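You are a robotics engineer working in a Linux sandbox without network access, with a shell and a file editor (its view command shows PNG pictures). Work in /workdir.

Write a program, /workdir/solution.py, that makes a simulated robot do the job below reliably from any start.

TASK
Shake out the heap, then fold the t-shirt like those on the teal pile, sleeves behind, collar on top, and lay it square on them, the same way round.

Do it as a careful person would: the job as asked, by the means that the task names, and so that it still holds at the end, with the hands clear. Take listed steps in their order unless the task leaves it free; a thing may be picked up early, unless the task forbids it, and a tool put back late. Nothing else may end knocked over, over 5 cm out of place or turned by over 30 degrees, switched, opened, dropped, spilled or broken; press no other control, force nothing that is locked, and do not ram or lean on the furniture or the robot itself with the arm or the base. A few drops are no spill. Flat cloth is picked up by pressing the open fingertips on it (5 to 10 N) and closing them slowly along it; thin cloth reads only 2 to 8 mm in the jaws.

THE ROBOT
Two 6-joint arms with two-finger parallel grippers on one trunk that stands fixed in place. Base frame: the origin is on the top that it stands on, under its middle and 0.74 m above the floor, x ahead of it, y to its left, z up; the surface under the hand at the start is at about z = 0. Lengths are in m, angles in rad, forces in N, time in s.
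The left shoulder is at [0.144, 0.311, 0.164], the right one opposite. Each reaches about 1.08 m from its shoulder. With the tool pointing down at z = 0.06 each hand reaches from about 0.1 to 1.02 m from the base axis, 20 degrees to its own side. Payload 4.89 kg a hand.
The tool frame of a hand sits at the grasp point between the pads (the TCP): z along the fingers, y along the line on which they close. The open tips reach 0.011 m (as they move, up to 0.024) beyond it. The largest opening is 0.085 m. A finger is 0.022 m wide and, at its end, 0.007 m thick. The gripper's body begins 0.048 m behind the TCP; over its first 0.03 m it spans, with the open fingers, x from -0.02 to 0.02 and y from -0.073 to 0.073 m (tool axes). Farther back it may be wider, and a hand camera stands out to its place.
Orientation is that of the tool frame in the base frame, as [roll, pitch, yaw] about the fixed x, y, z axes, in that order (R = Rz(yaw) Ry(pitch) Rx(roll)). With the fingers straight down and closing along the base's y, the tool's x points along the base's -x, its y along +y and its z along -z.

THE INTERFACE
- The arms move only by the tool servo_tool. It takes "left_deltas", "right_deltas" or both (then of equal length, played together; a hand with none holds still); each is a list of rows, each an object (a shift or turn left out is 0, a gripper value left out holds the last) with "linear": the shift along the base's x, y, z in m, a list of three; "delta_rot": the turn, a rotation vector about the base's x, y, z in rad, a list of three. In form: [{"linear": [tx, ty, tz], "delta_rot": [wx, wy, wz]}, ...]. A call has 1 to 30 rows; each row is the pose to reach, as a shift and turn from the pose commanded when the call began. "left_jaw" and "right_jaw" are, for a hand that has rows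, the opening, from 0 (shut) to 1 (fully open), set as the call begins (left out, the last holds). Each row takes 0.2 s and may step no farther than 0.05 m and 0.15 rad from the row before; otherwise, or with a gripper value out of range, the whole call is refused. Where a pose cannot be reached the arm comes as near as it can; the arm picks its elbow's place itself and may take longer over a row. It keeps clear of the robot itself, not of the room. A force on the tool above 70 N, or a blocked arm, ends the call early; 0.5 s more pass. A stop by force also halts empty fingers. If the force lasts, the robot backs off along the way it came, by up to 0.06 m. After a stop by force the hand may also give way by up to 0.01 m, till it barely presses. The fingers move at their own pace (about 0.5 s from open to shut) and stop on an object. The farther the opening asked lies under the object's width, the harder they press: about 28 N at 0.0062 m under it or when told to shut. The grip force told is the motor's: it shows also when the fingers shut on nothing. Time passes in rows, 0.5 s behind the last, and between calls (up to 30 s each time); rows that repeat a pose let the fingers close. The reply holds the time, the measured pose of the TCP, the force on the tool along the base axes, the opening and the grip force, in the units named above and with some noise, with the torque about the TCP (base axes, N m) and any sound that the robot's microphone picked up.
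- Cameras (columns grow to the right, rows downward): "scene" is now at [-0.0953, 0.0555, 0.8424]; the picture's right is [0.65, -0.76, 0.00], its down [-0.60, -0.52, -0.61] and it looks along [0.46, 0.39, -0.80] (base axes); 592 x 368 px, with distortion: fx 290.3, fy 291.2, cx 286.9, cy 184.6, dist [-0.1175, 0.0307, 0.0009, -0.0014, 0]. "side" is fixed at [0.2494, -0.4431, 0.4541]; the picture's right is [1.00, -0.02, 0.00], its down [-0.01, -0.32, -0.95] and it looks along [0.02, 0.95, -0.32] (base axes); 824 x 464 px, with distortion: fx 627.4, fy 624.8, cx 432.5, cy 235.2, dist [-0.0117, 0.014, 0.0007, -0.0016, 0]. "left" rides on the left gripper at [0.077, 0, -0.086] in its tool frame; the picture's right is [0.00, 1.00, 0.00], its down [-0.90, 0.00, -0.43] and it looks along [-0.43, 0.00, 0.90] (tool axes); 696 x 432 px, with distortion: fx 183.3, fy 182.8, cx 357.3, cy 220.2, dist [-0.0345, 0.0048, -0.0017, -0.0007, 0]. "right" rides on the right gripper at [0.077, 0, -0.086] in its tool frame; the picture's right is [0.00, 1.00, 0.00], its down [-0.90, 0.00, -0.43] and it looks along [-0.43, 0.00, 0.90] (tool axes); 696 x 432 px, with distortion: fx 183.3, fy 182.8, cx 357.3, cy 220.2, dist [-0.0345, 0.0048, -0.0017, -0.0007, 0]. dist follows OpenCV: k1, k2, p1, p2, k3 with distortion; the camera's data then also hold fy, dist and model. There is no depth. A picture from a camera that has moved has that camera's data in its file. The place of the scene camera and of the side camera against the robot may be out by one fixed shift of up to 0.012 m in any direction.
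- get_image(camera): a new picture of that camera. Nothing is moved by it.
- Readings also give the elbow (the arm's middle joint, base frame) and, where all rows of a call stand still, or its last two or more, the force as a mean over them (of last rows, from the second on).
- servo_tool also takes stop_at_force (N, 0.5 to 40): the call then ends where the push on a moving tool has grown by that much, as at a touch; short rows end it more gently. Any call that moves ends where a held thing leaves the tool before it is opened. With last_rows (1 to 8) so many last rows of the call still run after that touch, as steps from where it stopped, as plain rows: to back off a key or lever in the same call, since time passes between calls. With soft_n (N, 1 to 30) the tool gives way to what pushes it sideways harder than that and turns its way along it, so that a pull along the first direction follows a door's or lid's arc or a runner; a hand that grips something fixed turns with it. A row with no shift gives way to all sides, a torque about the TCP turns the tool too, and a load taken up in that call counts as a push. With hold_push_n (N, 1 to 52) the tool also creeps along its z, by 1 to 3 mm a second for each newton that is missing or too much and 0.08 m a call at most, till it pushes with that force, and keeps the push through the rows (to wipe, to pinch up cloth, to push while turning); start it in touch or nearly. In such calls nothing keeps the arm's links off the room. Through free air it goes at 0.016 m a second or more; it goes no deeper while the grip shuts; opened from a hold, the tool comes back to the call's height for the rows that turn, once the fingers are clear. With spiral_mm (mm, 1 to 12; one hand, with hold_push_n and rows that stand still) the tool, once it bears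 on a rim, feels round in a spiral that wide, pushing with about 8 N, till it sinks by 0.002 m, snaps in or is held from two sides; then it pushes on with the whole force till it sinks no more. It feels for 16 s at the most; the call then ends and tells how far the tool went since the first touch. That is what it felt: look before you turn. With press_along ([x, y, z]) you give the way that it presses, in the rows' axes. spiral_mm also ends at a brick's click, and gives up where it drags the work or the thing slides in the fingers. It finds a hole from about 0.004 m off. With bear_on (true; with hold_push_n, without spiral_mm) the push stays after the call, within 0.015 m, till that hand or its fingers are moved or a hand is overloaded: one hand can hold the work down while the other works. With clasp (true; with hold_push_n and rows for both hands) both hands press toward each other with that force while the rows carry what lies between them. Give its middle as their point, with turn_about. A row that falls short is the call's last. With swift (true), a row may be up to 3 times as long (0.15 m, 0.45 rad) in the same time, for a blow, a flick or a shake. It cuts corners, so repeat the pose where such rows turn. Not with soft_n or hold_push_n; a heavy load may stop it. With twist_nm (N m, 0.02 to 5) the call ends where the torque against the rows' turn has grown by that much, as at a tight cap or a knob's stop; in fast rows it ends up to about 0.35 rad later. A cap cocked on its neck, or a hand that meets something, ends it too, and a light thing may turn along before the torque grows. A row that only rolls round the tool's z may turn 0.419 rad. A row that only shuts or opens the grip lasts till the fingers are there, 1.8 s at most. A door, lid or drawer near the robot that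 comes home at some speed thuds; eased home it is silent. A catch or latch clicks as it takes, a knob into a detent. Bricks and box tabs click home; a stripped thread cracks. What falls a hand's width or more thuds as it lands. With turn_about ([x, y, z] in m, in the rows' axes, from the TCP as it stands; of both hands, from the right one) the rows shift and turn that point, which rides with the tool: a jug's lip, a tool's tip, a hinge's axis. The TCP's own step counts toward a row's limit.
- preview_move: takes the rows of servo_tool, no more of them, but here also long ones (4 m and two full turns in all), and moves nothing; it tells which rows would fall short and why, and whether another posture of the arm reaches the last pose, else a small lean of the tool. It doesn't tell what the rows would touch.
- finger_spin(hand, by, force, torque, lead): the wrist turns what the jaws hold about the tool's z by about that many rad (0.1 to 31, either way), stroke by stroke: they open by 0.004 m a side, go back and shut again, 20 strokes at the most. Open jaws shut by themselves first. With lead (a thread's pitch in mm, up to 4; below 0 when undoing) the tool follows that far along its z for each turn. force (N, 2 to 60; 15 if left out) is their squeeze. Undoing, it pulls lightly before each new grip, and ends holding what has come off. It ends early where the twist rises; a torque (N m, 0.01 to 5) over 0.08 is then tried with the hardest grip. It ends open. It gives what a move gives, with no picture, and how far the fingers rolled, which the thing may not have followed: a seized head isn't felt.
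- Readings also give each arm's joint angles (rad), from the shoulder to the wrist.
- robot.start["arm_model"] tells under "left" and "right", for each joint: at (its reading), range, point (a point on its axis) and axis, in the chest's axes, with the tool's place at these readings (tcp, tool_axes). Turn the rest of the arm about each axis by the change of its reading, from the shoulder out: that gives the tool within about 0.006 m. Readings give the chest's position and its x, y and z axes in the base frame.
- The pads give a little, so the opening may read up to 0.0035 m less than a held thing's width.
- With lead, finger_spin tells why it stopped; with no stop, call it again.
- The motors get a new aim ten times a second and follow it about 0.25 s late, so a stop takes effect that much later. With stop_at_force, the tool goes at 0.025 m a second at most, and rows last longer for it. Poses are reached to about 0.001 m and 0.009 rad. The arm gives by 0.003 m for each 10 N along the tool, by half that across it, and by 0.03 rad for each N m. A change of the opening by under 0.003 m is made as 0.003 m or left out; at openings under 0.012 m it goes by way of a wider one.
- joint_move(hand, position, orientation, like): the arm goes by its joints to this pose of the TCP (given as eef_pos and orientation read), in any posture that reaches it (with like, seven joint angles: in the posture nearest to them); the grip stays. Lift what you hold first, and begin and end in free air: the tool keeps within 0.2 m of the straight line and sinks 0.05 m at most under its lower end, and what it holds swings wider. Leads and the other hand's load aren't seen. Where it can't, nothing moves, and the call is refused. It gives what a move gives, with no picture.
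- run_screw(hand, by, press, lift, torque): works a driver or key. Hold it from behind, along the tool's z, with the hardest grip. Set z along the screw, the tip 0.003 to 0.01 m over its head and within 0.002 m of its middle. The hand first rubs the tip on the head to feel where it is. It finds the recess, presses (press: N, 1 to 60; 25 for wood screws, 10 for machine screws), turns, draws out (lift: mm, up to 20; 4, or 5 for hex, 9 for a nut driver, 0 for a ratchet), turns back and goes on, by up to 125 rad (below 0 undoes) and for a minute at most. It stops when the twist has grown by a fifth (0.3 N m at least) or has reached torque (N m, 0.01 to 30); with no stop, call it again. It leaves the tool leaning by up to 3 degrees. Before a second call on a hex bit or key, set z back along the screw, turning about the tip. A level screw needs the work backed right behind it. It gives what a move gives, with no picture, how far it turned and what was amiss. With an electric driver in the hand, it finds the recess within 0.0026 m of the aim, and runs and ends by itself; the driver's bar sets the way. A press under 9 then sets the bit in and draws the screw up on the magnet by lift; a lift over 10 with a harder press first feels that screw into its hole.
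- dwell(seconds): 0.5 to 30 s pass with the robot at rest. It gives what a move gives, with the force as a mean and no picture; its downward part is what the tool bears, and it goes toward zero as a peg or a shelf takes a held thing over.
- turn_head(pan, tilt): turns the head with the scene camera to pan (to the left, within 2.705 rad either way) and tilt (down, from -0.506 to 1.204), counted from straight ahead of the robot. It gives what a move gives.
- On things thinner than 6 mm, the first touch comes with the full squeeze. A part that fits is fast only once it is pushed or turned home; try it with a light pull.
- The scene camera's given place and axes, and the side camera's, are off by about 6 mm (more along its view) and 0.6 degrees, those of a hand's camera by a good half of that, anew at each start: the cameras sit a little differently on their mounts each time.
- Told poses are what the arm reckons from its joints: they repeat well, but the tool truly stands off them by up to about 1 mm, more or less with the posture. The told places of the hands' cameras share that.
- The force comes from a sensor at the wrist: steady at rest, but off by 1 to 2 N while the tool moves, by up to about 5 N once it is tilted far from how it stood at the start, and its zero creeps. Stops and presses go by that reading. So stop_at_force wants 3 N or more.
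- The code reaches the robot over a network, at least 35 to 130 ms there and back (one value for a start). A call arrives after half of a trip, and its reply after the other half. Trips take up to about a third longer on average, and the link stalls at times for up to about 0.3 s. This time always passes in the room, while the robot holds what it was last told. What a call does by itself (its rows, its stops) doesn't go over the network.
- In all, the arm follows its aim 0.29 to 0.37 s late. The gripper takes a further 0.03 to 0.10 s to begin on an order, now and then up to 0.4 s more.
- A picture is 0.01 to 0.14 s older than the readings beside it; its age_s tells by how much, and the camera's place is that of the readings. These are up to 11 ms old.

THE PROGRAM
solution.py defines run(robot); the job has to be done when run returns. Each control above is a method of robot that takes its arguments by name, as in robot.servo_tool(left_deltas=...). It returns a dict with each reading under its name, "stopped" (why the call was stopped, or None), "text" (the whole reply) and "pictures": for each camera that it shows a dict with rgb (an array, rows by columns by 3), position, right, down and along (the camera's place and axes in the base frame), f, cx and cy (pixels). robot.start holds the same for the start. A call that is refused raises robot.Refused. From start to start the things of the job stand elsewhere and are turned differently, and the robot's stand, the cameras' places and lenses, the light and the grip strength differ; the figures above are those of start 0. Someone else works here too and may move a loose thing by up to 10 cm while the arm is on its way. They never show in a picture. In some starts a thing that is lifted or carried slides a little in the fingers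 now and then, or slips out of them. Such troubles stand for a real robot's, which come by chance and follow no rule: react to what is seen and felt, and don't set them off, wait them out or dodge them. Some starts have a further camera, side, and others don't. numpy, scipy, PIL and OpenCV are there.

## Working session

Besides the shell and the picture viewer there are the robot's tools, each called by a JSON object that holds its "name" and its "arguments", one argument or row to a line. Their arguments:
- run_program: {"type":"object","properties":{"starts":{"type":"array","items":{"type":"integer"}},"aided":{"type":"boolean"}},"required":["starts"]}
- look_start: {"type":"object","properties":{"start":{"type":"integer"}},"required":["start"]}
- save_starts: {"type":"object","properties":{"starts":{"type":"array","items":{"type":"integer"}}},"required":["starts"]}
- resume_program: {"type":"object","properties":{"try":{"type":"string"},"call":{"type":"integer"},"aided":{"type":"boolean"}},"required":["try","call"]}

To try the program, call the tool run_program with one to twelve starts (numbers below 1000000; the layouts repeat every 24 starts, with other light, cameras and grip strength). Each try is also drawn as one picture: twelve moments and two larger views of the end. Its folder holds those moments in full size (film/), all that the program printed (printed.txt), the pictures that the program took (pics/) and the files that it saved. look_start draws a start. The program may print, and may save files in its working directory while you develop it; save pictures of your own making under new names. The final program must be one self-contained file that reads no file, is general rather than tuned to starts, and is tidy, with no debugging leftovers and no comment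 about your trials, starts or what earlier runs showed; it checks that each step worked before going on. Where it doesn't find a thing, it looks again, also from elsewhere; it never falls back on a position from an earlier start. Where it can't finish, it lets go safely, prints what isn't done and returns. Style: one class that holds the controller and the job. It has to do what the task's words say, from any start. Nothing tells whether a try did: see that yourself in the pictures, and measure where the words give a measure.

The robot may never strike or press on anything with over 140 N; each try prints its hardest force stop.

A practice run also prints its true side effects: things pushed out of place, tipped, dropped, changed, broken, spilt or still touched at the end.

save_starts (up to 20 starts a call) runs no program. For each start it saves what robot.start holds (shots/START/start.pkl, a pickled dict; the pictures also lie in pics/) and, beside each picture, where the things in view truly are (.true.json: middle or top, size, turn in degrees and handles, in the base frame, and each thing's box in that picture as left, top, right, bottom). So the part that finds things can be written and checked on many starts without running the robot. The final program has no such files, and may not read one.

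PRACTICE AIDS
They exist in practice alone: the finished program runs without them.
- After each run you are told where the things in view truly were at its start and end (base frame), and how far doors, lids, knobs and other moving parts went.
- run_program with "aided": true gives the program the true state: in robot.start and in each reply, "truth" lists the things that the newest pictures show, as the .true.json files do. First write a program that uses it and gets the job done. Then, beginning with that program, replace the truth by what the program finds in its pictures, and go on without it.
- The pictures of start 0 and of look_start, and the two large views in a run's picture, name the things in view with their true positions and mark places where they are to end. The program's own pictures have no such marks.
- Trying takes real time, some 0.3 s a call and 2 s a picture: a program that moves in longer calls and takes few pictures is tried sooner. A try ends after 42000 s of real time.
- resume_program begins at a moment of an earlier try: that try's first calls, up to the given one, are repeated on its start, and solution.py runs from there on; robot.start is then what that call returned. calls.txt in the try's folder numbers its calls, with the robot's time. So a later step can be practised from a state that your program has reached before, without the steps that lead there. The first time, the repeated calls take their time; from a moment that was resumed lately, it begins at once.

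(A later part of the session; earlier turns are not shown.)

```bash
cd /workdir && cat src/b_see.py
```

```text
    # ---------------------------------------------------------------- pictures

    @staticmethod
    def project(picture, points):
        """Pixel of each point, and whether it lies in the picture."""
        d = points - picture["position"]
        depth = d @ picture["along"]
        x, y = (d @ picture[k] / np.maximum(depth, 1e-3) for k in ("right", "down"))
        k1, k2, p1, p2, k3 = picture.get("dist", np.zeros(5))
        r2 = x * x + y * y
        radial = 1 + r2 * (k1 + r2 * (k2 + r2 * k3))
        u = picture["f"] * (x * radial + 2 * p1 * x * y + p2 * (r2 + 2 * x * x)) + picture["cx"]
        v = picture.get("fy", picture["f"]) * (y * radial + p1 * (r2 + 2 * y * y) + 2 * p2 * x * y) + picture["cy"]
        rows, columns = picture["rgb"].shape[:2]
        inside = (depth > 0.01) & (r2 < 6) & (u > 1) & (u < columns - 2) & (v > 1) & (v < rows - 2)
        return np.where(inside, u, -1), np.where(inside, v, -1), inside

    @staticmethod
    def remount(picture, error):
        """The picture with its camera shifted and turned a little, in the camera's own axes."""
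        axes = np.array([picture[key] for key in ("right", "down", "along")])
        right, down, along = Rotation.from_rotvec(error[3:]).as_matrix() @ axes
        return dict(picture, position=picture["position"] + error[:3] @ axes, right=right, down=down, along=along)

    def hidden(self, eye, points, spheres, radii):
        """Whether a sphere stands between the eye (..., 3) and each of the points (n, 3)."""
        rays = points - eye[..., None, :]
        rays /= np.linalg.norm(rays, axis=-1, keepdims=True)
        centres = spheres - eye[..., None, :]
        tangent = np.sqrt(np.maximum((centres ** 2).sum(-1) - radii ** 2, 1e-6))
        return (rays @ np.swapaxes(centres, -1, -2) > tangent[..., None, :]).any(-1)

    def screens(self, hand, poses, own_camera):
        """Spheres and radii of an arm as far as it can block a view."""
        spheres, radii = self.arm(hand, poses)[1], self.RADII + 0.012
        radii[2:6] += 0.008
        tcp, rot = self.frame(poses)
        fingers = [tcp + z * rot[..., 2] + y * rot[..., 1] for z in (-0.02, -0.005, 0.008) for y in (-0.048, 0.048)]
        base = [tcp * 0 + [0.06, 0.42 * SIDE[hand], z] for z in (0.02, 0.1, 0.17)]
        keep = np.r_[:23] if own_camera else np.r_[:28]
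        if own_camera:
            radii[19:23] = 0.04, 0.04, 0.028, 0.028
        return (np.concatenate([spheres[..., keep, :], np.stack(fingers + base, -2)], -2),
                np.r_[radii[keep], [0.016] * 6, [0.08] * 3])

    def picture(self, camera):
        picture = dict(self.robot.get_image(camera=camera)["pictures"][camera])
        for key in ("position", "right", "down", "along"):
            picture[key] = np.asarray(picture[key], float)
        parts = [self.screens(hand, self.pose(hand), hand == camera) for hand in HANDS]
        pole = np.linspace([0.03, 0, 0.03], [-0.09, 0, 0.45], 9)
        picture["screens"] = (np.concatenate([parts[0][0], parts[1][0], pole]),
                              np.r_[parts[0][1], parts[1][1], [0.05] * 9])
        return self.remount(picture, self.mounts.get(camera, np.zeros(6)))

    def plan_view(self, picture, centre, reach, z=0.004, cell=CELL):
        """The picture redrawn on a level grid: its points, their colours, and which are in sight."""
        steps = np.arange(-reach, reach, cell)
        grid = np.stack(np.meshgrid(centre[0] + steps, centre[1] + steps, indexing="ij"), -1)
        points = np.concatenate([grid, np.full(grid.shape[:2] + (1,), z)], -1)
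        u, v, inside = self.project(picture, points)
        colours = cv2.remap(picture["rgb"].astype("f4"), u.astype("f4"), v.astype("f4"), cv2.INTER_LINEAR)
        coarse = points[::3, ::3]
        blocked = self.hidden(picture["position"], coarse.reshape(-1, 3), *picture["screens"])
        blocked = np.kron(blocked.reshape(coarse.shape[:2]), np.ones((3, 3), bool))[:len(steps), :len(steps)]
        return grid, colours, inside & ~blocked

    @staticmethod
    def balanced(colours, seen):
        """Colours divided by that of the bare table, which is the commonest pale one."""
        sample = colours[seen]
        pale = sample[(np.ptp(sample, axis=1) < 0.3 * sample.max(1)) & (sample[:, 0] > 0.6 * sample[:, 0].mean())]
        return colours / np.maximum(np.median(pale, 0), 1) if len(pale) else colours / 128

    def teal(self, colours, seen):
        red, green, blue = np.moveaxis(cv2.GaussianBlur(self.balanced(colours, seen), (0, 0), 0.7), -1, 0)
        sure = seen & (green - red > 0.16 * (green + red) + 0.02) & (blue < 1.17 * green)
        if not sure.any():
            return sure
        fringe = seen & ndimage.binary_dilation(sure, iterations=2)
        return sure | (fringe & (green - red > 0.5 * np.median((green - red)[sure])))

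    def find_table(self, pictures):
        """The table's four sides as (outward normal, offset, whether a wall stands on it)."""
        places, slopes, tints = [], [], []
        for picture in pictures:
            grid, colours, seen = self.plan_view(picture, (0.3, 0), 1.2, 0, 0.005)
            logs = cv2.GaussianBlur(np.log(self.balanced(colours, seen) + 0.06), (0, 0), 1.0)
            near_cloth = ndimage.binary_dilation(self.teal(colours, seen), iterations=9)
            seen = ndimage.binary_erosion(seen, iterations=5) & ~near_cloth
            slope = np.stack(np.gradient(logs, axis=(0, 1)), -1)
            places.append(grid[seen])
            slopes.append((slope / (np.linalg.norm(slope, axis=(-1, -2), keepdims=True) + 0.01))[seen])
            tints.append((logs[..., 0] - logs[..., 2])[seen])
        places, slopes, tints = (np.concatenate(x) for x in (places, slopes, tints))

        def edges(heading, keep):
            """Strength of long straight edges square to a heading, by offset in 5 mm steps."""
            bins = np.round(places[keep] @ self.unit(heading) / 0.005).astype(int) + 400
            across = slopes[keep] @ self.unit(heading)
            mean = np.array([np.bincount(bins, across[:, k], 800) for k in range(3)])
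            mean /= np.bincount(bins, minlength=800) + 40
            return np.linalg.norm(mean - ndimage.median_filter(mean, (1, 15)), axis=0)

        def squareness(heading):
            return sum((edges(heading + k * np.pi / 2, np.s_[::3]) ** 2).sum() for k in (0, 1))

        def abreast(k):
            return np.all([places @ normals[k - j] < max(offsets[k - j], 0.2) for j in (1, 3)], 0)

        heading = max(np.radians(np.arange(0, 90, 1.5)), key=squareness)
        heading = max(heading + np.radians(np.arange(-1, 1.1, 0.25)), key=squareness)
        normals = [self.unit(heading + k * np.pi / 2) for k in range(4)]
        offsets = np.full(4, 0.5)
        for k in list(range(4)) * 2:
            strength = edges(heading + k * np.pi / 2, abreast(k))[410:]
            peaks = (strength > max(0.2, 0.45 * strength.max())) & (strength == ndimage.maximum_filter(strength, 5))
            offsets[k] = 0.05 + 0.005 * peaks.argmax() if peaks.any() else 1.0
        sides = []
        for k in range(4):
            beyond = abreast(k) & (abs(places @ normals[k] - offsets[k] - 0.14) < 0.11)
            open_side = beyond.sum() > 200 and np.mean(tints[beyond] > 0.2) > 0.35
            sides.append((normals[k], offsets[k], not open_side))
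        return sides

    def on_table(self, points):
        """How far points lie inside the table's edges."""
        return np.min([offset - points[..., :2] @ normal for normal, offset, _ in self.table], 0)

    def blobs(self, grid, mask, least):
        """The patches of a mask that cover at least that area, largest first."""
        labels, count = ndimage.label(mask)
        areas = np.bincount(labels.ravel())[1:] * (grid[1, 0, 0] - grid[0, 0, 0]) ** 2
        return [labels == k + 1 for k in np.argsort(-areas) if areas[k] >= least]

    @staticmethod
    def hull(mask):
        corners = cv2.convexHull(cv2.findNonZero(mask.astype("u1")))
        return cv2.fillConvexPoly(np.zeros(mask.shape, "u1"), corners, 1) > 0

    def box_round(self, points):
        """The least box round points."""
        heading = np.radians(cv2.minAreaRect((points * 1000).astype("f4"))[2])
        local = points @ self.axes(heading).T
        low, high = local.min(0), local.max(0)
        return {"centre": (low + high) / 2 @ self.axes(heading), "heading": heading, "size": high - low + CELL}

    def fit_box(self, points, heading, span=(0.12, 0.75)):
        """A box round points, lined up with their sides over a span of their length."""
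        for _ in range(3):
            along, across = (points @ self.axes(heading).T).T
            middle, stations = (along.min() + along.max()) / 2, along.min() + np.ptp(along) * np.linspace(*span, 12)
            edges = np.array([np.percentile(across[abs(along - s) < 0.006], (0, 100)) for s in stations])
            slope, offset = np.polyfit(stations - middle, edges.mean(1), 1)
            centre, heading = np.array([middle, offset]) @ self.axes(heading), heading + slope
        return {"centre": centre, "heading": heading, "size": np.array([np.ptp(along), np.ptp(edges, axis=1).mean()])}

    def find_things(self, pictures):
        """Rough places of the pile, which is square and shows its print, and of the heap."""
        votes, looks = 0, 0
        for picture in pictures:
            grid, colours, seen = self.plan_view(picture, (0.3, 0), 1.1, 0.03, 0.005)
            votes, looks = votes + self.teal(colours, seen), looks + seen
        cloth = ndimage.binary_closing((votes > 0.45 * looks) & (self.on_table(grid) > -0.02))
        found = []
        for blob in self.blobs(grid, cloth, 0.003):
            filled = ndimage.binary_fill_holes(blob)
            box = self.box_round(grid[filled])
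            likeness = filled.sum() * 0.005 ** 2 / box["size"].prod() + 2 * (1 - blob.sum() / filled.sum())
            found.append((likeness - 4 * abs(box["size"] - 0.21).max(), box["centre"]))
        found.sort(key=lambda item: -item[0])
        return [centre for _, centre in found]

    def measure_pile(self, picture, centre, top):
        """The pile as a box that heads toward its collar, which lies away from the print."""
        grid, colours, seen = self.plan_view(picture, centre, 0.26, top - 0.005)
        cloth = ndimage.binary_opening(self.teal(colours, seen), iterations=2)
        blobs = self.blobs(grid, cloth, 0.015)
        if not blobs:
            return None
        blob = min(blobs, key=lambda b: np.linalg.norm(grid[b].mean(0) - centre))
        whole = self.hull(blob)
        box = self.box_round(grid[whole])
        printed = ndimage.binary_erosion(whole, iterations=8) & seen & ~cloth
        if printed.sum() < 100 or box["size"].max() > 0.3 or (ndimage.binary_dilation(whole) & ~seen).sum() > 400:
            return None
        away = self.angle(box["centre"] - grid[printed].mean(0))
        heading = away + self.wrap(4 * (box["heading"] - away)) / 4
        return dict(self.fit_box(grid[whole], heading), top=top, picture=picture)

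    def find_print(self, picture, z):
        """The spots of the pile's print, where a picture shows them on a level, and how well, up to 1."""
        def patch(source, spot, reach, level):
            _, colours, seen = self.plan_view(source, spot, reach, level, 0.001)
            return cv2.GaussianBlur(colours[..., 0], (0, 0), 2), seen
        spots = self.pile["centre"] + PRINT_SPOTS @ self.axes(self.pile["heading"])
        found, scores = [], []
        for spot in spots:
            wide, seen = patch(picture, spot, 0.0575, z)
            fit = cv2.matchTemplate(wide, patch(self.pile["picture"], spot, 0.0275, self.pile["top"])[0], cv2.TM_CCOEFF_NORMED)
            fit = cv2.resize(fit, None, fx=5, fy=5, interpolation=cv2.INTER_CUBIC)
            shift = np.unravel_index(fit.argmax(), fit.shape) - (np.array(fit.shape) - 1) / 2
            found.append(spot + 0.0002 * shift)
            scores.append(fit.max() * (seen.mean() > 0.9))
        return spots, np.array(found), np.array(scores)

    def shows_print(self, picture, z, within):
        """Whether a picture shows most of the pile's print on a level, that near to where it was."""
        spots, found, scores = self.find_print(picture, z)
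        return np.sum((scores > 0.65) & (np.linalg.norm(found - spots, axis=1) < within)) >= 3

    def fit_mounts(self, views):
        """How the hand cameras truly sit, and the height of the pile, from views (hand, picture) of its print."""
        top, sightings = self.pile["top"], []
        for hand, picture in views:
            spots, found, scores = self.find_print(picture, top)
            pixels = np.array(self.project(picture, np.c_[found, [top] * len(found)])[:2])
            sightings.append((HANDS.index(hand), picture, pixels, scores > 0.85))
        spread = np.r_[[0.0035, 0.0035, 0.005, 0.006, 0.006, 0.006] * 2, [0.03] * (1 + spots.size)]

        def misfit(x):
            x = x * spread
            points = np.c_[spots + x[13:].reshape(-1, 2), [top + x[12]] * len(spots)]
            errors = [(self.project(self.remount(picture, x[6 * k:6 * k + 6]), points)[:2] - pixels)[:, good].ravel()
                      for k, picture, pixels, good in sightings]
            return np.concatenate([*errors, 0.4 * x / spread])
        fit = optimize.least_squares(misfit, np.zeros(len(spread)), loss="soft_l1", f_scale=0.8)
        if abs(fit.x[:12]).max() > 4 or fit.fun.std() > 1:
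            return None
        x = fit.x * spread
        return {"left": x[:6], "right": x[6:12]}, top + x[12]

    @staticmethod
    def shape(grid, mask):
        """The points of a mask, and how deep each lies within it."""
        return {"points": grid[mask], "depth": ndimage.distance_transform_edt(mask)[mask] * CELL - CELL / 2}

    def outline(self, pictures, centre, z):
        """The shirt on the table, later pictures filling in what earlier ones hide:
        its shape, how much print shows, and where it runs out of sight."""
        cloth = seen = np.False_
        for picture in pictures:
            grid, colours, clear = self.plan_view(picture, centre, 0.42, z)
            clear &= self.on_table(grid) > -0.05
            teal, eye = self.teal(colours, clear), picture["position"]
            for level in np.linspace(0, self.pile["top"], 4):
                teal &= self.to_box(eye[:2] + (grid - eye[:2]) * (eye[2] - level) / (eye[2] - z), self.pile) > 0.008
            cloth, seen = cloth | (teal & ~seen), seen | clear
        blobs = self.blobs(grid, ndimage.binary_opening(cloth), 0.01)
        if not blobs:
            return None
        bridged = cv2.morphologyEx(blobs[0].astype("u1"), cv2.MORPH_CLOSE, cv2.getStructuringElement(cv2.MORPH_ELLIPSE, (13, 13)))
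        whole = ndimage.binary_fill_holes(bridged)
        printed = whole & seen & ~cloth
        seen[[0, -1]], seen[:, [0, -1]] = False, False
        return dict(self.shape(grid, whole), print=printed.sum() * CELL ** 2, cut=grid[ndimage.binary_dilation(whole) & ~seen])

    def outermost(self, shape, heading, inset=INSET):
        """The point farthest toward a heading that lies that far within the outline."""
        inner = shape["points"][shape["depth"] >= inset - CELL / 4]
        reach = inner @ self.unit(heading)
        return inner[reach > reach.max() - 0.0015].mean(0)

    def find_cuffs(self, shape):
        """The two right-angled corners that lie farthest apart, each as its pinch and outward heading."""
        points, rim = shape["points"][shape["depth"] < 0.03], shape["points"][shape["depth"] < CELL]
        distance = np.linalg.norm(rim[:, None] - points, axis=-1)
        small, large = ((distance < r).sum(1) * CELL ** 2 / (np.pi * r * r) for r in (0.013, 0.026))
        blunt = np.maximum(large - 0.31, 0) + np.maximum(large - small + 0.02, 0)
        score = np.linalg.norm(rim[:, None] - rim, axis=-1) - 0.12 * (blunt[:, None] + blunt)
        cuffs = []
        for k in np.unravel_index(score.argmax(), score.shape):
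            heading = self.angle(rim[k] - points[distance[k] < 0.026].mean(0))
            cuffs.append((rim[k] - 0.024 * self.unit(heading), heading))
        return cuffs

    def find_hem(self, shape, expected):
        """The end of an outline that is most like the lower body: its heading, and how like, up to 1."""
        def likeness(heading):
            local = shape["points"] @ self.axes(heading).T
            band = local[local[:, 0] > np.percentile(local[:, 0], 99) - 0.14, 1]
            inside = abs(band - np.median(band)) < WIDTH / 2
            return inside.sum() / (0.143 * WIDTH / CELL ** 2 + (~inside).sum())
        headings = np.arange(-np.pi, np.pi, 0.04)
        scores = np.array([likeness(heading) for heading in headings])
        peaks = scores == ndimage.maximum_filter1d(scores, 15, mode="wrap")
        best = np.where(peaks, scores + 0.1 * np.cos(headings - expected), -1).argmax()
        return headings[best], scores[best]

    def centre_line(self, shape, heading):
        """The flat shirt's middle, heading and length, from its side edges and the points of its collar."""
        for _ in range(2):
            local = shape["points"] @ self.axes(heading).T
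            stations = np.percentile(local[:, 0], 99) - np.arange(0.05, 0.17, 0.02)
            edges = np.array([np.percentile(local[abs(local[:, 0] - s) < 0.005, 1], (0, 100)) for s in stations])
            lower = np.array([stations.mean(), np.median(edges.mean(1))]) @ self.axes(heading)
            heading += np.polyfit(stations, edges.mean(1), 1)[0]
        local = (shape["points"] - lower) @ self.axes(heading).T
        tips = [local[np.where(abs(local[:, 1] - sign * 0.05) < 0.04, 0.2 * sign * local[:, 1] - local[:, 0], -1).argmax()]
                for sign in (1, -1)]
        neck = lower + np.mean(tips, 0) @ self.axes(heading)
        length = np.percentile(local[:, 0], 99.5) - np.mean(tips, 0)[0]
        heading = self.angle(lower - neck)
        return neck + length / 2 * self.unit(heading), heading, length

    def flatness(self, shape, neck, heading):
        """The area that an outline lacks of the flat shirt's trunk or has beyond the shirt, and its shorter sleeve's reach."""
        local = (shape["points"] - neck) @ self.axes(heading).T
        cells = np.clip(np.round(local / CELL).astype(int) + 200, 0, 499)
        found, pattern = np.zeros((2, 500, 500), "u1")
        found[cells[:, 0], cells[:, 1]] = 1
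        for sign in (1, -1):
            cv2.fillPoly(pattern, [np.round(PATTERN * [1, sign] / CELL + 200).astype("i4")[:, ::-1]], 1)
        steps = (np.arange(500) - 200) * CELL
        trunk = pattern & (abs(steps) < WIDTH / 2) & (steps[:, None] < 0.4)
        lacking = ndimage.binary_erosion(trunk, iterations=8) & ~ndimage.binary_dilation(found)
        beyond = found & ~ndimage.binary_dilation(pattern, iterations=10)
        return (lacking.sum() + beyond.sum()) * CELL ** 2, min(local[:, 1].max(), -local[:, 1].min())

    def find_end(self, shape, box):
        """Two pinches side by side at the end of the folded shirt that a box round it heads for."""
        axes = self.axes(box["heading"])
        local = (shape["points"] - box["centre"]) @ axes.T
        sides = np.array([1, -1]) * np.clip(box["size"][1] / 2 - 0.027, 0.045, 0.065)
        along = np.mean([local[abs(local[:, 1] - side) < 0.004, 0].max() for side in sides]) - INSET
        return box["centre"] + np.c_[[along] * 2, sides] @ axes

    def find_corners(self, shape, heading, splay=np.pi / 4):
        """The two outer corners at an end of an outline, each as its pinch and outward heading."""
        return [(self.outermost(shape, heading + a), heading + a) for a in (splay, -splay)]

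    def fold_edge(self, shape, middle, heading, stations):
        """How far the left edge of a shape lies from a centre line, at stations along that line."""
        local = (shape["points"] - middle) @ self.axes(heading).T
        along = np.linspace(local[:, 0].min() + 0.08, local[:, 0].max() - 0.06, 12)
        edge = [local[abs(local[:, 0] - s) < 0.005, 1].max() for s in along]
        return np.polyval(tuple(stats.siegelslopes(edge, along)), stations)
```

```bash
cd /workdir && cat src/c_move.py src/d_plan.py
```

```text
    # ---------------------------------------------------------------- moving

    def call(self, name, **arguments):
        reply = getattr(self.robot, name)(**arguments)
        if "left_eef_pos" in reply:
            self.state = reply
        return reply

    def fill(self, paths, step, turn):
        """Rows from where the hands are through their waypoints, in step with each other."""
        paths = {hand: np.vstack([self.pose(hand), path]) for hand, path in paths.items()}
        moves = np.diff(list(paths.values()), axis=1)
        counts = np.maximum(np.linalg.norm(moves[..., :3], axis=-1) / step, np.linalg.norm(moves[..., 3:], axis=-1) / turn)
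        counts = np.maximum(np.ceil(counts.max(0)), 1).astype(int)
        return {hand: np.vstack([np.linspace(a, b, n + 1)[1:] for a, b, n in zip(path, path[1:], counts)])
                for hand, path in paths.items()}

    def play(self, paths, jaws=None, step=0.046, turn=0.14, **options):
        """Moves the hands through their waypoints together and checks that they arrived."""
        rows = self.fill(paths, step, turn)
        count = max(map(len, rows.values()))
        for part in np.array_split(np.arange(count), -(-count // 30)):
            arguments = {hand + "_jaw": jaw for hand, jaw in (jaws or {}).items()}
            for hand in rows:
                (tcp, rot), (tcps, rots) = self.frame(self.pose(hand)), self.frame(rows[hand][part])
                turns = Rotation.from_matrix(rots @ rot.T).as_rotvec()
                arguments[hand + "_deltas"] = [{"linear": shift.tolist(), "delta_rot": w.tolist()}
                                               for shift, w in zip(tcps - tcp, turns)]
            stopped = self.call("servo_tool", **arguments, **options)["stopped"]
            if stopped:
                raise RuntimeError("a move was stopped: " + stopped)
            for hand in rows:
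                error = self.pose(hand) - rows[hand][part[-1]]
                if np.linalg.norm(error[:3]) > 0.015 or np.linalg.norm(error[3:]) > 0.1:
                    raise RuntimeError(f"the {hand} hand fell short of its goal")

    @staticmethod
    def duration(a, b):
        return np.maximum(np.linalg.norm((b - a)[..., :3], axis=-1) / 0.45, np.linalg.norm((b - a)[..., 3:], axis=-1) / 1.5)

    def way_round(self, goals, seed):
        """Waypoints that take both hands to their goals with room to spare, bettered in turn at random."""
        random = np.random.default_rng(seed)
        share = np.arange(1, 30) / 30
        spare = np.minimum(0.15 * np.minimum(share, 1 - share) - 0.008, 0.012)

        def rate(hand, vias):
            way = np.concatenate([np.linspace(vias[:, k], vias[:, k + 1], 11, axis=1)[:, 1:] for k in range(3)], 1)
            slack, spheres = self.slack(hand, way[:, :-1])
            return slack + 0.003, spheres

        best = {hand: np.linspace(self.pose(hand), goals[hand], 4) for hand in HANDS}
        rated = {hand: [x[0] for x in rate(hand, best[hand][None])] for hand in HANDS}
        for attempt, hand in enumerate(HANDS * 12):
            room = self.apart(rated["left"][1], rated["right"][1]) - spare
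            if min(room.min(), rated["left"][0].min(), rated["right"][0].min()) > 0:
                break
            vias = best[hand] + np.zeros((120, 1, 1))
            vias[1::3, 1:3] = best[hand][np.sort(random.integers(0, 4, (40, 2)))]
            spread = np.linspace(0, 1.4 - 0.04 * attempt, 120)[:, None, None] * [0.1, 0.15, 0.1, 0.2, 0.25, 0.25]
            vias[:, 1:3] += spread * (0.7 * random.normal(size=(120, 1, 6)) + 0.6 * random.normal(size=(120, 2, 6)))
            vias[1:, 1:3, 2] = np.maximum(vias[1:, 1:3, 2], 0.11)
            slack, spheres = rate(hand, vias)
            cost = (self.strain(slack) + self.strain(self.apart(spheres, rated[OTHER[hand]][1]) - spare)).sum(1)
            k = (cost + 3 * self.duration(vias[:, :-1], vias[:, 1:]).sum(1)).argmin()
            best[hand], rated[hand] = vias[k], (slack[k], spheres[k])
        return {hand: via[1:] for hand, via in best.items()}

    def travel(self, goals, jaws=None):
        """Takes the empty hands to their goals; if they are held up, they try another way."""
        before = {hand: self.pose(hand) for hand in HANDS}
        for attempt in range(3):
            try:
                return self.play(self.way_round({**before, **goals}, attempt), jaws, step=0.09, turn=0.28, swift=True)
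            except RuntimeError:
                if attempt == 2:
                    raise

    def ring(self, radii, count):
        """The origin and points on circles round it."""
        return np.vstack([[0, 0]] + [r * self.unit(np.arange(count) * 2 * np.pi / count) for r in radii])

    def lens(self, hand):
        """A hand's camera in the axes of its tool."""
        picture, start = self.robot.start["pictures"][hand], self.robot.start
        rot = Rotation.from_euler("xyz", start[hand + "_orientation"]).as_matrix()
        axes = {key: np.asarray(picture[key]) @ rot for key in ("right", "down", "along")}
        return dict(picture, position=(np.asarray(picture["position"]) - start[hand + "_eef_pos"]) @ rot, **axes)

    def look(self, centre, points, height, central=0.3, hands=HANDS, shun=()):
        """Brings a hand camera over a place, with the points in plain sight and its yaw far from those to shun; gives the hand."""
        points = np.c_[points, np.zeros(len(points))]
        best = (np.inf, None, None)
        for hand in hands:
            lens, other = self.lens(hand), OTHER[hand]
            views = np.array([[*(centre + shift), z, yaw, *lean] for shift in self.ring((0.06, 0.13), 6)
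                              for z in (height, height + 0.08) for yaw in np.arange(-4, 4.1, 0.5)
                              for lean in self.ring((0.35,), 6)])
            eyes = views[:, :3].copy()
            rots = self.frame(views)[1]
            views[:, :3] += rots @ ([0, 0, TIP] - lens["position"])
            slack, spheres = self.slack(hand, views)
            inside = self.project(lens, (points - self.frame(views)[0][:, None]) @ rots)[2]
            cost = (self.strain(slack) + 30 * (~inside).mean(1) + 0.25 * self.duration(self.pose(hand), views)
                    + central * (((eyes[:, :2] - centre) / 0.06) ** 2).sum(1) + 3 * (eyes[:, 2] - height)
                    + sum(1.5 * np.cos(views[:, 3] - yaw) for yaw in shun))
            keep = np.argsort(cost)[:700]
            cost[keep] += 30 * self.hidden(eyes[keep], points, *self.screens(hand, views[keep], True)).mean(1)
            keep = keep[np.argsort(cost[keep])[:15]]
            now = self.pose(other)
            rests = np.array([now] + [[x, SIDE[other] * y, z, yaw, 0, 0] for x in (0.05, 0.2, 0.35, 0.5)
                                      for y in (0.0, 0.2, 0.35, 0.5, 0.65, 0.8) for z in (0.17, 0.4)
                                      for yaw in (now[3], np.clip(now[3], -1.5, 1.5))])
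            rest_slack, rest_spheres = self.slack(other, rests)
            screens, radii = self.screens(other, rests, False)
            total = (cost[keep, None] + self.strain(rest_slack) + 0.25 * self.duration(now, rests)
                     + self.strain(self.apart(spheres[keep, None], rest_spheres[None]) - 0.02)
                     + 30 * self.hidden(eyes[keep, None], points, screens[None], radii).mean(-1))
            i, j = np.unravel_index(total.argmin(), total.shape)
            if total[i, j] < best[0]:
                best = (total[i, j], hand, {hand: views[keep[i]], other: rests[j]})
        self.travel(best[2], {best[1]: 1.0})
        return best[1]

    def holding(self, hand):
        return 0.001 < self.state[hand + "_grip_width"] < 0.025

    def pinch(self, poses, inward):
        """Presses the open fingertips on the cloth and shuts them by steps; a miss is tried farther in."""
        for _ in range(3):
            down = {hand: [pose + [0, 0, 0.02, 0, 0, 0], pose] for hand, pose in poses.items()}
            self.play(self.ease(down) if len(down) == 2 else down)
            for jaw in (0.5, 0.33, 0.17):
                self.call("servo_tool", hold_push_n=7.0, press_along=[0, 0, -1],
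                          **{hand + "_deltas": [{}] for hand in poses}, **{hand + "_jaw": jaw for hand in poses})
            self.call("servo_tool", **{hand + "_deltas": [{}] for hand in poses}, **{hand + "_jaw": 0.0 for hand in poses})
            poses = {hand: pose + np.r_[0.006 * inward[hand], 0, 0, 0, 0]
                     for hand, pose in poses.items() if not self.holding(hand)}
            if not poses:
                return
            self.play({hand: [pose + [0, 0, 0.04, 0, 0, 0]] * 3 for hand, pose in poses.items()}, dict.fromkeys(poses, 0.7))
        raise RuntimeError("the fingers did not catch the cloth")

    def carry(self, first, last):
        """Plays a stretch of the planned paths with cloth in the hands."""
        self.play(self.ease({hand: path[first:last] for hand, path in self.paths.items()}))
        if not all(map(self.holding, HANDS)):
            raise RuntimeError("the cloth slipped out of the fingers")

    def draw_taut(self, slack):
        """Moves the hands apart by steps, from that waypoint toward the next, until the cloth pulls."""
        left, right = self.paths["left"], self.paths["right"]
        line, span = self.unit(self.angle(left[slack] - right[slack])), np.linalg.norm((left - right)[slack:slack + 2, :2], axis=1)

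        def tension():
            return np.subtract(self.state["right_ft_force"], self.state["left_ft_force"])[:2] @ line / 2
        zero = tension()
        for share in np.arange(0.02, span[1] + 0.045 - span[0], 0.02) / (span[1] - span[0]):
            shares = np.r_[share, share, [min(share, 1)] * 4]
            poses = {hand: path[slack] + shares * (path[slack + 1] - path[slack]) for hand, path in self.paths.items()}
            self.play({hand: [pose] for hand, pose in poses.items()})
            if tension() - zero > 1.5:
                break
        for hand, path in self.paths.items():
            path[slack + 1:, :2] += poses[hand][:2] - path[slack + 1, :2]

    def release(self, jaw=0.3):
        """Opens the fingers and leaves by the last two waypoints."""
        paths, self.paths = self.paths, None
        self.play({hand: paths[hand][[-3, -3, -2, -1]] for hand in HANDS}, dict.fromkeys(HANDS, jaw))

    def let_go(self):
        """Takes what the hands still hold to the nearer end of their paths, opens them and lifts them."""
        paths, self.paths = self.paths, None
        with suppress(RuntimeError, self.robot.Refused):
            if paths and any(self.holding(hand) for hand in HANDS):
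                here = sum(np.linalg.norm((path - self.pose(hand))[1:-2, :3], axis=1) for hand, path in paths.items()).argmin() + 1
                rest = np.s_[here:0:-1] if 2 * here < len(paths["left"]) - 1 else np.s_[here:-2]
                self.play(self.ease({hand: path[rest] + [0, 0, 0.015, 0, 0, 0] for hand, path in paths.items()}))
        with suppress(RuntimeError, self.robot.Refused):
            self.play({hand: [self.pose(hand)] * 3 + [self.pose(hand) + HOVER] for hand in HANDS}, dict.fromkeys(HANDS, 0.5))

    # ---------------------------------------------------------------- planning two-handed strokes

    def stroke(self, hand, tips, grips, turn=0.0, toward=0.0, tilt=0.0, roll=0.06, slide=None):
        """The ways in which a hand can pinch at the first of the tips and let go at the last.

        A grip is (heading from the pinch to the cloth's edge, cost): the fingers close along it, the
        outer one lower by roll. On the way the hand turns by turn, and should lean by tilt toward
        a heading that turns with it. A way begins above the pinch and ends drawn back, or slid
        along, and lifted."""
        turn, tilt = (np.broadcast_to(x, len(tips)) for x in (turn, tilt))
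        azimuth = self.angle(tips[0, :2] - SHOULDER[:2] * [1, SIDE[hand]]) + 0.3 * SIDE[hand]
        ways, costs, axes = [], [], []
        for outward, cost in grips:
            for yaw in outward + np.pi * np.arange(-4.5, 5):
                if abs(yaw + turn[[0, -1]] - azimuth).max() < 3.5:
                    lean = tilt[:, None] * self.unit(toward + turn) + roll * self.unit(outward + turn)
                    ways.append(np.c_[tips, yaw + turn, lean])
                    costs.append(cost + 0.03 * abs(yaw - azimuth))
                    axes.append(self.axes(outward))
        ways, axes = np.array(ways), np.array(axes)
        leans = self.ring((0.2, 0.42, 0.68, 0.95), 8)
        poses = np.repeat(ways[:, :, None], len(leans), 2)
        poses[..., 4:] += leans
        at_pinch = np.array([(roll + more, pitch) for pitch in np.linspace(-0.625, 0.625, 11) for more in (-0.08, 0, 0.1)])
        poses[:, 0, :, 4:] = at_pinch @ axes
        poses[:, 0, :, 2] += 0.011 * abs(at_pinch[:, 1]) + 0.03 * np.maximum(abs(at_pinch[:, 0]) - 0.06, 0)
        offsets = poses[..., 4:] - ways[:, :, None, 4:]
        cost = np.r_[2.0, [0.3] * (len(tips) - 2), 2.5][:, None] * (offsets ** 2).sum(-1)
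        cost[:, 0] += np.array(costs)[:, None] + 40 * (at_pinch[:, 0] - roll) ** 2
        back = poses[:, -1:].copy()
        back[..., :3] += -0.04 * self.frame(back)[1][..., 2] if slide is None else slide
        ends = [0, *range(len(tips)), -1, -1]
        return self.choices(hand, np.concatenate([poses[:, :1] + HOVER, poses, back, back + HOVER], 1), offsets[:, ends],
                            np.pad(cost, ((0, 0), (1, 2), (0, 0))), np.r_[20, [1.5] * (len(tips) - 1), 40, 3])

    def choices(self, hand, poses, offsets, cost, stiffness):
        """Poses by way, waypoint and lean, with what each costs and what each change of lean costs."""
        slack, spheres = self.slack(hand, poses)
        square = ((offsets[:, 1:, :, None] - offsets[:, :-1, None]) ** 2).sum(-1)
        change = square * np.reshape(stiffness, (-1, 1, 1)) + 30 * np.maximum(square - 0.3, 0)
        return {"poses": poses, "spheres": spheres.astype("f4"), "cost": cost + self.strain(slack), "change": change}

    def ease(self, paths):
        """Fills paths in by short steps, leaning the hands a little more where that keeps them clear."""
        strokes = {}
        for hand, rows in self.fill(paths, 0.045, 0.1).items():
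            leans = self.ring((0.05, 0.11, 0.19, 0.3), 8)
            offsets = np.zeros((1, len(rows), 1, 1)) + leans
            cost = np.r_[100, [2] * (len(rows) - 2), 100][:, None] * (offsets ** 2).sum(-1)
            strokes[hand] = self.choices(hand, rows[:, None] + np.pad(offsets, [(0, 0)] * 3 + [(4, 0)]), offsets, cost, 60)
        return self.solve(strokes)[1]

    @staticmethod
    def cheapest(stroke):
        """What each way of a stroke costs at least, leaving the other arm out of account."""
        total = stroke["cost"][:, 0]
        for k in range(1, stroke["cost"].shape[1]):
            total = (total[:, None] + stroke["change"][:, k - 1]).min(-1) + stroke["cost"][:, k]
        return total.min(-1)

    def solve(self, strokes):
        """The best pair of paths for the strokes of both hands, and its cost."""
        left, right = strokes["left"], strokes["right"]
        bounds, best = self.cheapest(left)[:, None] + self.cheapest(right), (np.inf, None)
        for i, j in zip(*np.unravel_index(np.argsort(bounds, None)[:5], bounds.shape)):
            if bounds[i, j] > best[0] - 0.2 or (best[1] and bounds[i, j] > 40):
                break
            cost = (left["cost"][i, :, :, None] + right["cost"][j, :, None]
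                    + self.strain(self.apart(left["spheres"][i, :, :, None], right["spheres"][j, :, None])))
            for k in range(1, len(cost)):
                moved = (cost[k - 1] + left["change"][i, k - 1, :, :, None]).min(1)
                cost[k] += (moved[:, None] + right["change"][j, k - 1]).min(2)
            if cost[-1].min() < best[0]:
                run = [np.unravel_index(cost[-1].argmin(), cost[-1].shape)]
                for k in range(len(cost) - 2, -1, -1):
                    total = cost[k] + left["change"][i, k, run[0][0], :, None] + right["change"][j, k, run[0][1]]
                    run.insert(0, np.unravel_index(total.argmin(), total.shape))
                points, run = np.arange(len(cost)), np.array(run)
                best = (cost[-1].min(), {"left": left["poses"][i, points, run[:, 0]], "right": right["poses"][j, points, run[:, 1]]})
        return best

    def either_way(self, points, plan):
        """The better plan of the two ways in which the hands can share two points."""
        line = (points[0] - points[1]) / np.linalg.norm(points[0] - points[1])
        shares = [share for share, sign in (((0, 1), 1), ((1, 0), -1)) if sign * line[1] > -0.55]
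        return min((plan(dict(zip(HANDS, share))) for share in shares), key=lambda found: found[0])

    def route(self, points, body, lift, end, heading, half, lay):
        """Lifts two points toward the body of the cloth, carries them and lays them at an end.

        Gives for each point its tips and its side of the heading, and the turn, and the cost
        of the hanging cloth coming near the robot."""
        line = points[0] - points[1]
        side = np.sign(line @ self.unit(heading[0] + np.pi / 2))
        turn = self.wrap(heading[1] - self.angle(side * line) + np.pi / 2)
        up = np.array([[*(points.mean(0) + s * body), z, 0, np.linalg.norm(line) / 2] for s, z in lift])
        down = np.array([[*(end + s * self.unit(heading[1])), z, turn, 0] for s, z in lay])
        down[:, 4] = half
        count = int(np.ceil(np.linalg.norm((down[0] - up[-1]) / [0.14, 0.14, 0.14, 0.5, 0.1])))
        way = np.vstack([up, np.linspace(up[-1], down[0], max(count, 2) + 1)[1:-1], down])
        across = way[:, 4:] * self.unit(self.angle(line) + way[:, 3])
        tips = [np.c_[way[:, :2] + sign * across, way[:, 2]] for sign in (1, -1)]
        curtain = way[None, :, :2] + np.linspace(-1.2, 1.2, 7)[:, None, None] * across
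        near = np.min([np.linalg.norm(curtain - at, axis=-1) - r for at, r in FOOTINGS], (0, 1))
        return tips, way[:, 3], 20 * np.maximum(0.03 - near, 0).sum()

    def plan_shake(self, corners, level, hang, place):
        """Takes two corners, spreads them and lays the shirt at a place (middle, heading of its free end).

        The first corner comes to lie on the right of that heading."""
        points, (span, drop), heading = np.array([point for point, _ in corners]), hang, place[1] + np.pi
        spans = np.repeat([min(np.linalg.norm(points[0] - points[1]), span - 0.01, 0.31), span], (1, 5))
        lift = np.c_[[0, 0, 0], level + np.array([0.002, 0.15, drop - 0.04])]
        lay = [(-drop, drop + 0.06)] * 2 + [(-drop, drop - 0.05), (-0.22, 0.17), (-0.11, 0.105), (0, 0.04)]
        tips, turn, cost = self.route(points, np.zeros(2), lift, place[0] + 0.44 * drop * self.unit(heading),
                                      (self.angle(points[0] - points[1]) - np.pi / 2, heading), spans / 2, lay)
        total, paths = self.either_way(points, lambda share: self.solve({
            hand: self.stroke(hand, tips[k], [(corners[k][1] + a, 0.15 * abs(a)) for a in (-0.8, 0, 0.8, 1.57)], turn)
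            for hand, k in share.items()}))
        return total + cost + 0.5 * turn[-1] ** 2, paths

    def plan_hem(self, points, outward, place):
        """Takes the hem's corners and lays the shirt on its other face at a place (middle, heading of its hem)."""
        centre, heading = place
        tips, turn, cost = self.route(points, -self.unit(outward), LIFT_BY_HEM, centre + 0.19 * self.unit(heading),
                                      (outward + np.pi, heading), np.linalg.norm(points[0] - points[1]) / 2 + 0.002, LAY_BY_HEM)
        slide = np.r_[UNROLL[0] * self.unit(heading), UNROLL[1]]
        total, paths = self.either_way(points, lambda share: self.solve({
            hand: self.stroke(hand, tips[k], [(outward, 0)], turn, slide=slide) for hand, k in share.items()}))
        return total + cost + 0.5 * turn[-1] ** 2, paths

    def plan_side(self, points, middle, heading, sign, line):
        """Folds a side over the back by its sleeve and its hem, along a line that far from the middle at each."""
        normal = heading + sign * np.pi / 2
        out = self.unit(normal)
        beyond = np.maximum((points - middle) @ out - line, 0.01)
        sweep = np.linspace(0, np.pi, 9)
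        grips = [[(normal + a, 1.2 * abs(a)) for a in (-0.6, 0, 0.6)], [(normal, 0), (normal - sign * 0.6, 1.2)]]

        def plan(share):
            strokes = {}
            for hand, k in share.items():
                inward = beyond[k] - (beyond[k] - BEND[k] * sweep / np.pi) * np.cos(sweep)
                tips = np.c_[points[k] - inward[:, None] * out, 0.003 + 0.75 * beyond[k] * np.sin(sweep) + 0.012 * sweep / np.pi]
                tips[0, 2] = TOUCH
                strokes[hand] = self.stroke(hand, tips, grips[k], 0.0, normal, -0.6 * sweep / np.pi)
            return self.solve(strokes)
        return self.either_way(points, plan)

    def plan_halve(self, points, heading, travel):
        """Takes the strip by its hem and turns that over, toward a heading, onto the shoulders."""
        sweep = np.linspace(0, np.pi, 9)
        way = np.c_[travel / 2 * (1 - np.cos(sweep))[:, None] * self.unit(heading),
                    TOUCH + 0.38 * travel * np.sin(sweep) + 0.032 * sweep / np.pi]
        return self.either_way(points, lambda share: self.solve({
            hand: self.stroke(hand, np.r_[points[k], 0] + way, [(heading + np.pi, 0)], 0.0, heading, 0.5 * sweep / np.pi)
            for hand, k in share.items()}))

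    def plan_stack(self, points, heading):
        """Takes the packet at two points of its fold and lays it on the pile the other way up, its collar landing first."""
        pile = self.pile
        end = pile["centre"] - (pile["size"][0] / 2 - 0.049) * self.unit(pile["heading"])
        tips, turn, cost = self.route(points, self.unit(heading), LIFT_BY_FOLD, end, (heading, pile["heading"] + np.pi),
                                      np.linalg.norm(points[0] - points[1]) / 2, np.add(LAY_BY_FOLD, [0, pile["top"]]))
        total, paths = self.either_way(points, lambda share: self.solve({
            hand: self.stroke(hand, tips[k], [(heading + np.pi, 0)], turn, roll=0.15) for hand, k in share.items()}))
        return total + cost + 0.1 * turn[-1] ** 2, paths

    # ---------------------------------------------------------------- choosing places on the table

    @staticmethod
    def rim(corners):
        """Points along a line through corners and along its mirror image."""
        half = np.linspace(corners[:-1], corners[1:], 3, endpoint=False).reshape(-1, 2)
        return np.vstack([half, corners[-1:], half * [1, -1], np.multiply(corners[-1:], [1, -1])])

    def crowding(self, points, margin):
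        """How far points (..., n, 2) are from having a free margin of table round them."""
        free = np.min([np.linalg.norm(points - at, axis=-1) - r for at, r in FOOTINGS]
                      + [self.to_box(points, self.pile), self.on_table(points)], 0)
        return np.maximum(margin - free, 0)

    def awkward(self, pairs):
        """A rough cost for the two hands to be at pairs of points (..., n, 2, 2)."""
        reach = np.linalg.norm(pairs[..., None, :] - SHOULDER[:2] * [[1, 1], [1, -1]], axis=-1)
        cost = (np.maximum(0.33 - reach, 0) / 0.1) ** 2 + (np.maximum(reach - 0.8, 0) / 0.12) ** 2
        line = pairs[..., 0, :] - pairs[..., 1, :]
        slant = line[..., 1] / np.linalg.norm(line, axis=-1)
        straight = cost[..., 0, 0] + cost[..., 1, 1] + 6 * np.maximum(-slant, 0)
        return np.minimum(straight, cost[..., 0, 1] + cost[..., 1, 0] + 6 * np.maximum(slant, 0)).sum(-1)

    def best_place(self, rough, exact, good):
        """The best of all places (x, y, heading): sifted by a rough cost, decided by the exact one.

        The search goes on while a place with a good exact cost could still win; a poor winner is nudged about."""
        places = np.stack(np.meshgrid(np.arange(0.1, 0.8, 0.02), np.arange(-0.7, 0.7, 0.02),
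                                      np.arange(-np.pi, np.pi, np.pi / 24)), -1).reshape(-1, 3)
        places = places[self.crowding(places[:, :2], 0.1) == 0]
        costs = np.concatenate([rough(part[:, None, :2], part[:, 2]) for part in np.array_split(places, 20)])

        def rate(place):
            cost = exact(place[:2], place[2])
            return cost + rough(place[None, None, :2], place[2:])[0], cost, tuple(place)
        found = []
        while len(found) < 6 or (len(found) < 24 and costs.min() + good < min(found)[0]):
            place = places[costs.argmin()]
            found.append(rate(place))
            offset = np.c_[places[:, :2] - place[:2], 0.2 * self.wrap(places[:, 2] - place[2])]
            costs[np.linalg.norm(offset, axis=1) < (0.055 if found[-1][1] < 2.5 * good else 0.08)] += 100
        for best in sorted(found)[:2]:
            for nudge in np.vstack([k * np.diag([0.02, 0.02, 0.09]) for k in (1, -1, 0.5, -0.5)]):
                while min(found)[1] > 1.5 * good and (trial := rate(best[2] + nudge)) < best:
                    found.append(best := trial)
        *centre, heading = min(found)[2]
        return np.array(centre), heading

    def folding_place(self):
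        """Where to lay the shirt out so that it lies clear and every fold is within reach."""
        both = np.array([[1, 1], [1, -1]])
        body = self.rim([(0.235, 0), (0.235, 0.08), (0.21, 0.16), (0.03, 0.16), (-0.16, 0.16), (-0.22, 0.05), (-0.22, 0)])
        sleeves = self.rim([(-0.04, 0.22), (-0.11, 0.26), (-0.16, 0.16)])
        hem, cuff, shoulder = (np.array(point) * both for point in ((0.205, 0.155), (-0.11, 0.255), (-0.185, 0.055)))
        pairs = np.array([hem, hem * [-1.4, 1], [cuff[0], hem[0]], [cuff[1], hem[1]], shoulder, shoulder * [-1.25, 1]])

        def rough(centres, headings):
            axes = self.axes(headings)
            return (200 * self.crowding(centres + body @ axes, 0.035).max(-1) + 100 * self.crowding(centres + sleeves @ axes, 0.035).max(-1)
                    + 0.5 * self.awkward(centres[:, None] + pairs @ axes[:, None]) + 0.3 * self.wrap(headings - self.pile["heading"]) ** 2)

        def exact(centre, heading):
            hems, cuffs, shoulders = (centre + points @ self.axes(heading) for points in (hem, cuff, shoulder))
            parts = [self.plan_hem(hems - 0.33 * self.unit(heading), heading + np.pi, (centre, heading)),
                     *(self.plan_side(np.array([cuffs[k], hems[k]]), centre, heading, 1 - 2 * k, 0.1) for k in (0, 1)),
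                     self.plan_halve(shoulders + 0.385 * self.unit(heading), heading + np.pi, 0.36),
                     self.plan_stack(shoulders + 0.173 * self.unit(heading), heading + np.pi)]
            return sum(cost for cost, _ in parts)
        return self.best_place(rough, exact, 7)

    def staging_place(self, plan, length, natural):
        """Where a plan should lay a shirt of that length for its hem to be taken next; it needs no turn for the natural heading."""
        both, longer = np.array([[1, 1], [1, -1]]), np.array([length / BY_CUFFS[1], 1])
        body = self.rim([(0.17, 0), (0.17, 0.16), (0, 0.16)]) * longer
        top = self.rim([(-0.06, 0.2), (-0.14, 0.22), (-0.14, 0)]) * longer
        pairs = np.array([(0.14, 0.14), (-0.15, 0.21), (0.19, 0.21)])[:, None] * both * longer

        def rough(centres, headings):
            axes = self.axes(headings)
            return (300 * self.crowding(centres + body @ axes, 0.04).max(-1) + 40 * self.crowding(centres + top @ axes, 0.02).max(-1)
                    + 0.5 * self.awkward(centres[:, None] + pairs @ axes[:, None]) + 8 * ((centres[:, 0] - self.place[0]) ** 2).sum(-1)
                    + 1.5 * self.wrap(headings + np.pi - self.place[1]) ** 2 + 4 * np.maximum(abs(self.wrap(headings - natural)) - 1.3, 0) ** 2)

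        def exact(centre, heading):
            return plan((centre, heading))[0] + self.plan_hem(centre + pairs[0] @ self.axes(heading), heading, self.place)[0]
        return self.best_place(rough, exact, 4)
```

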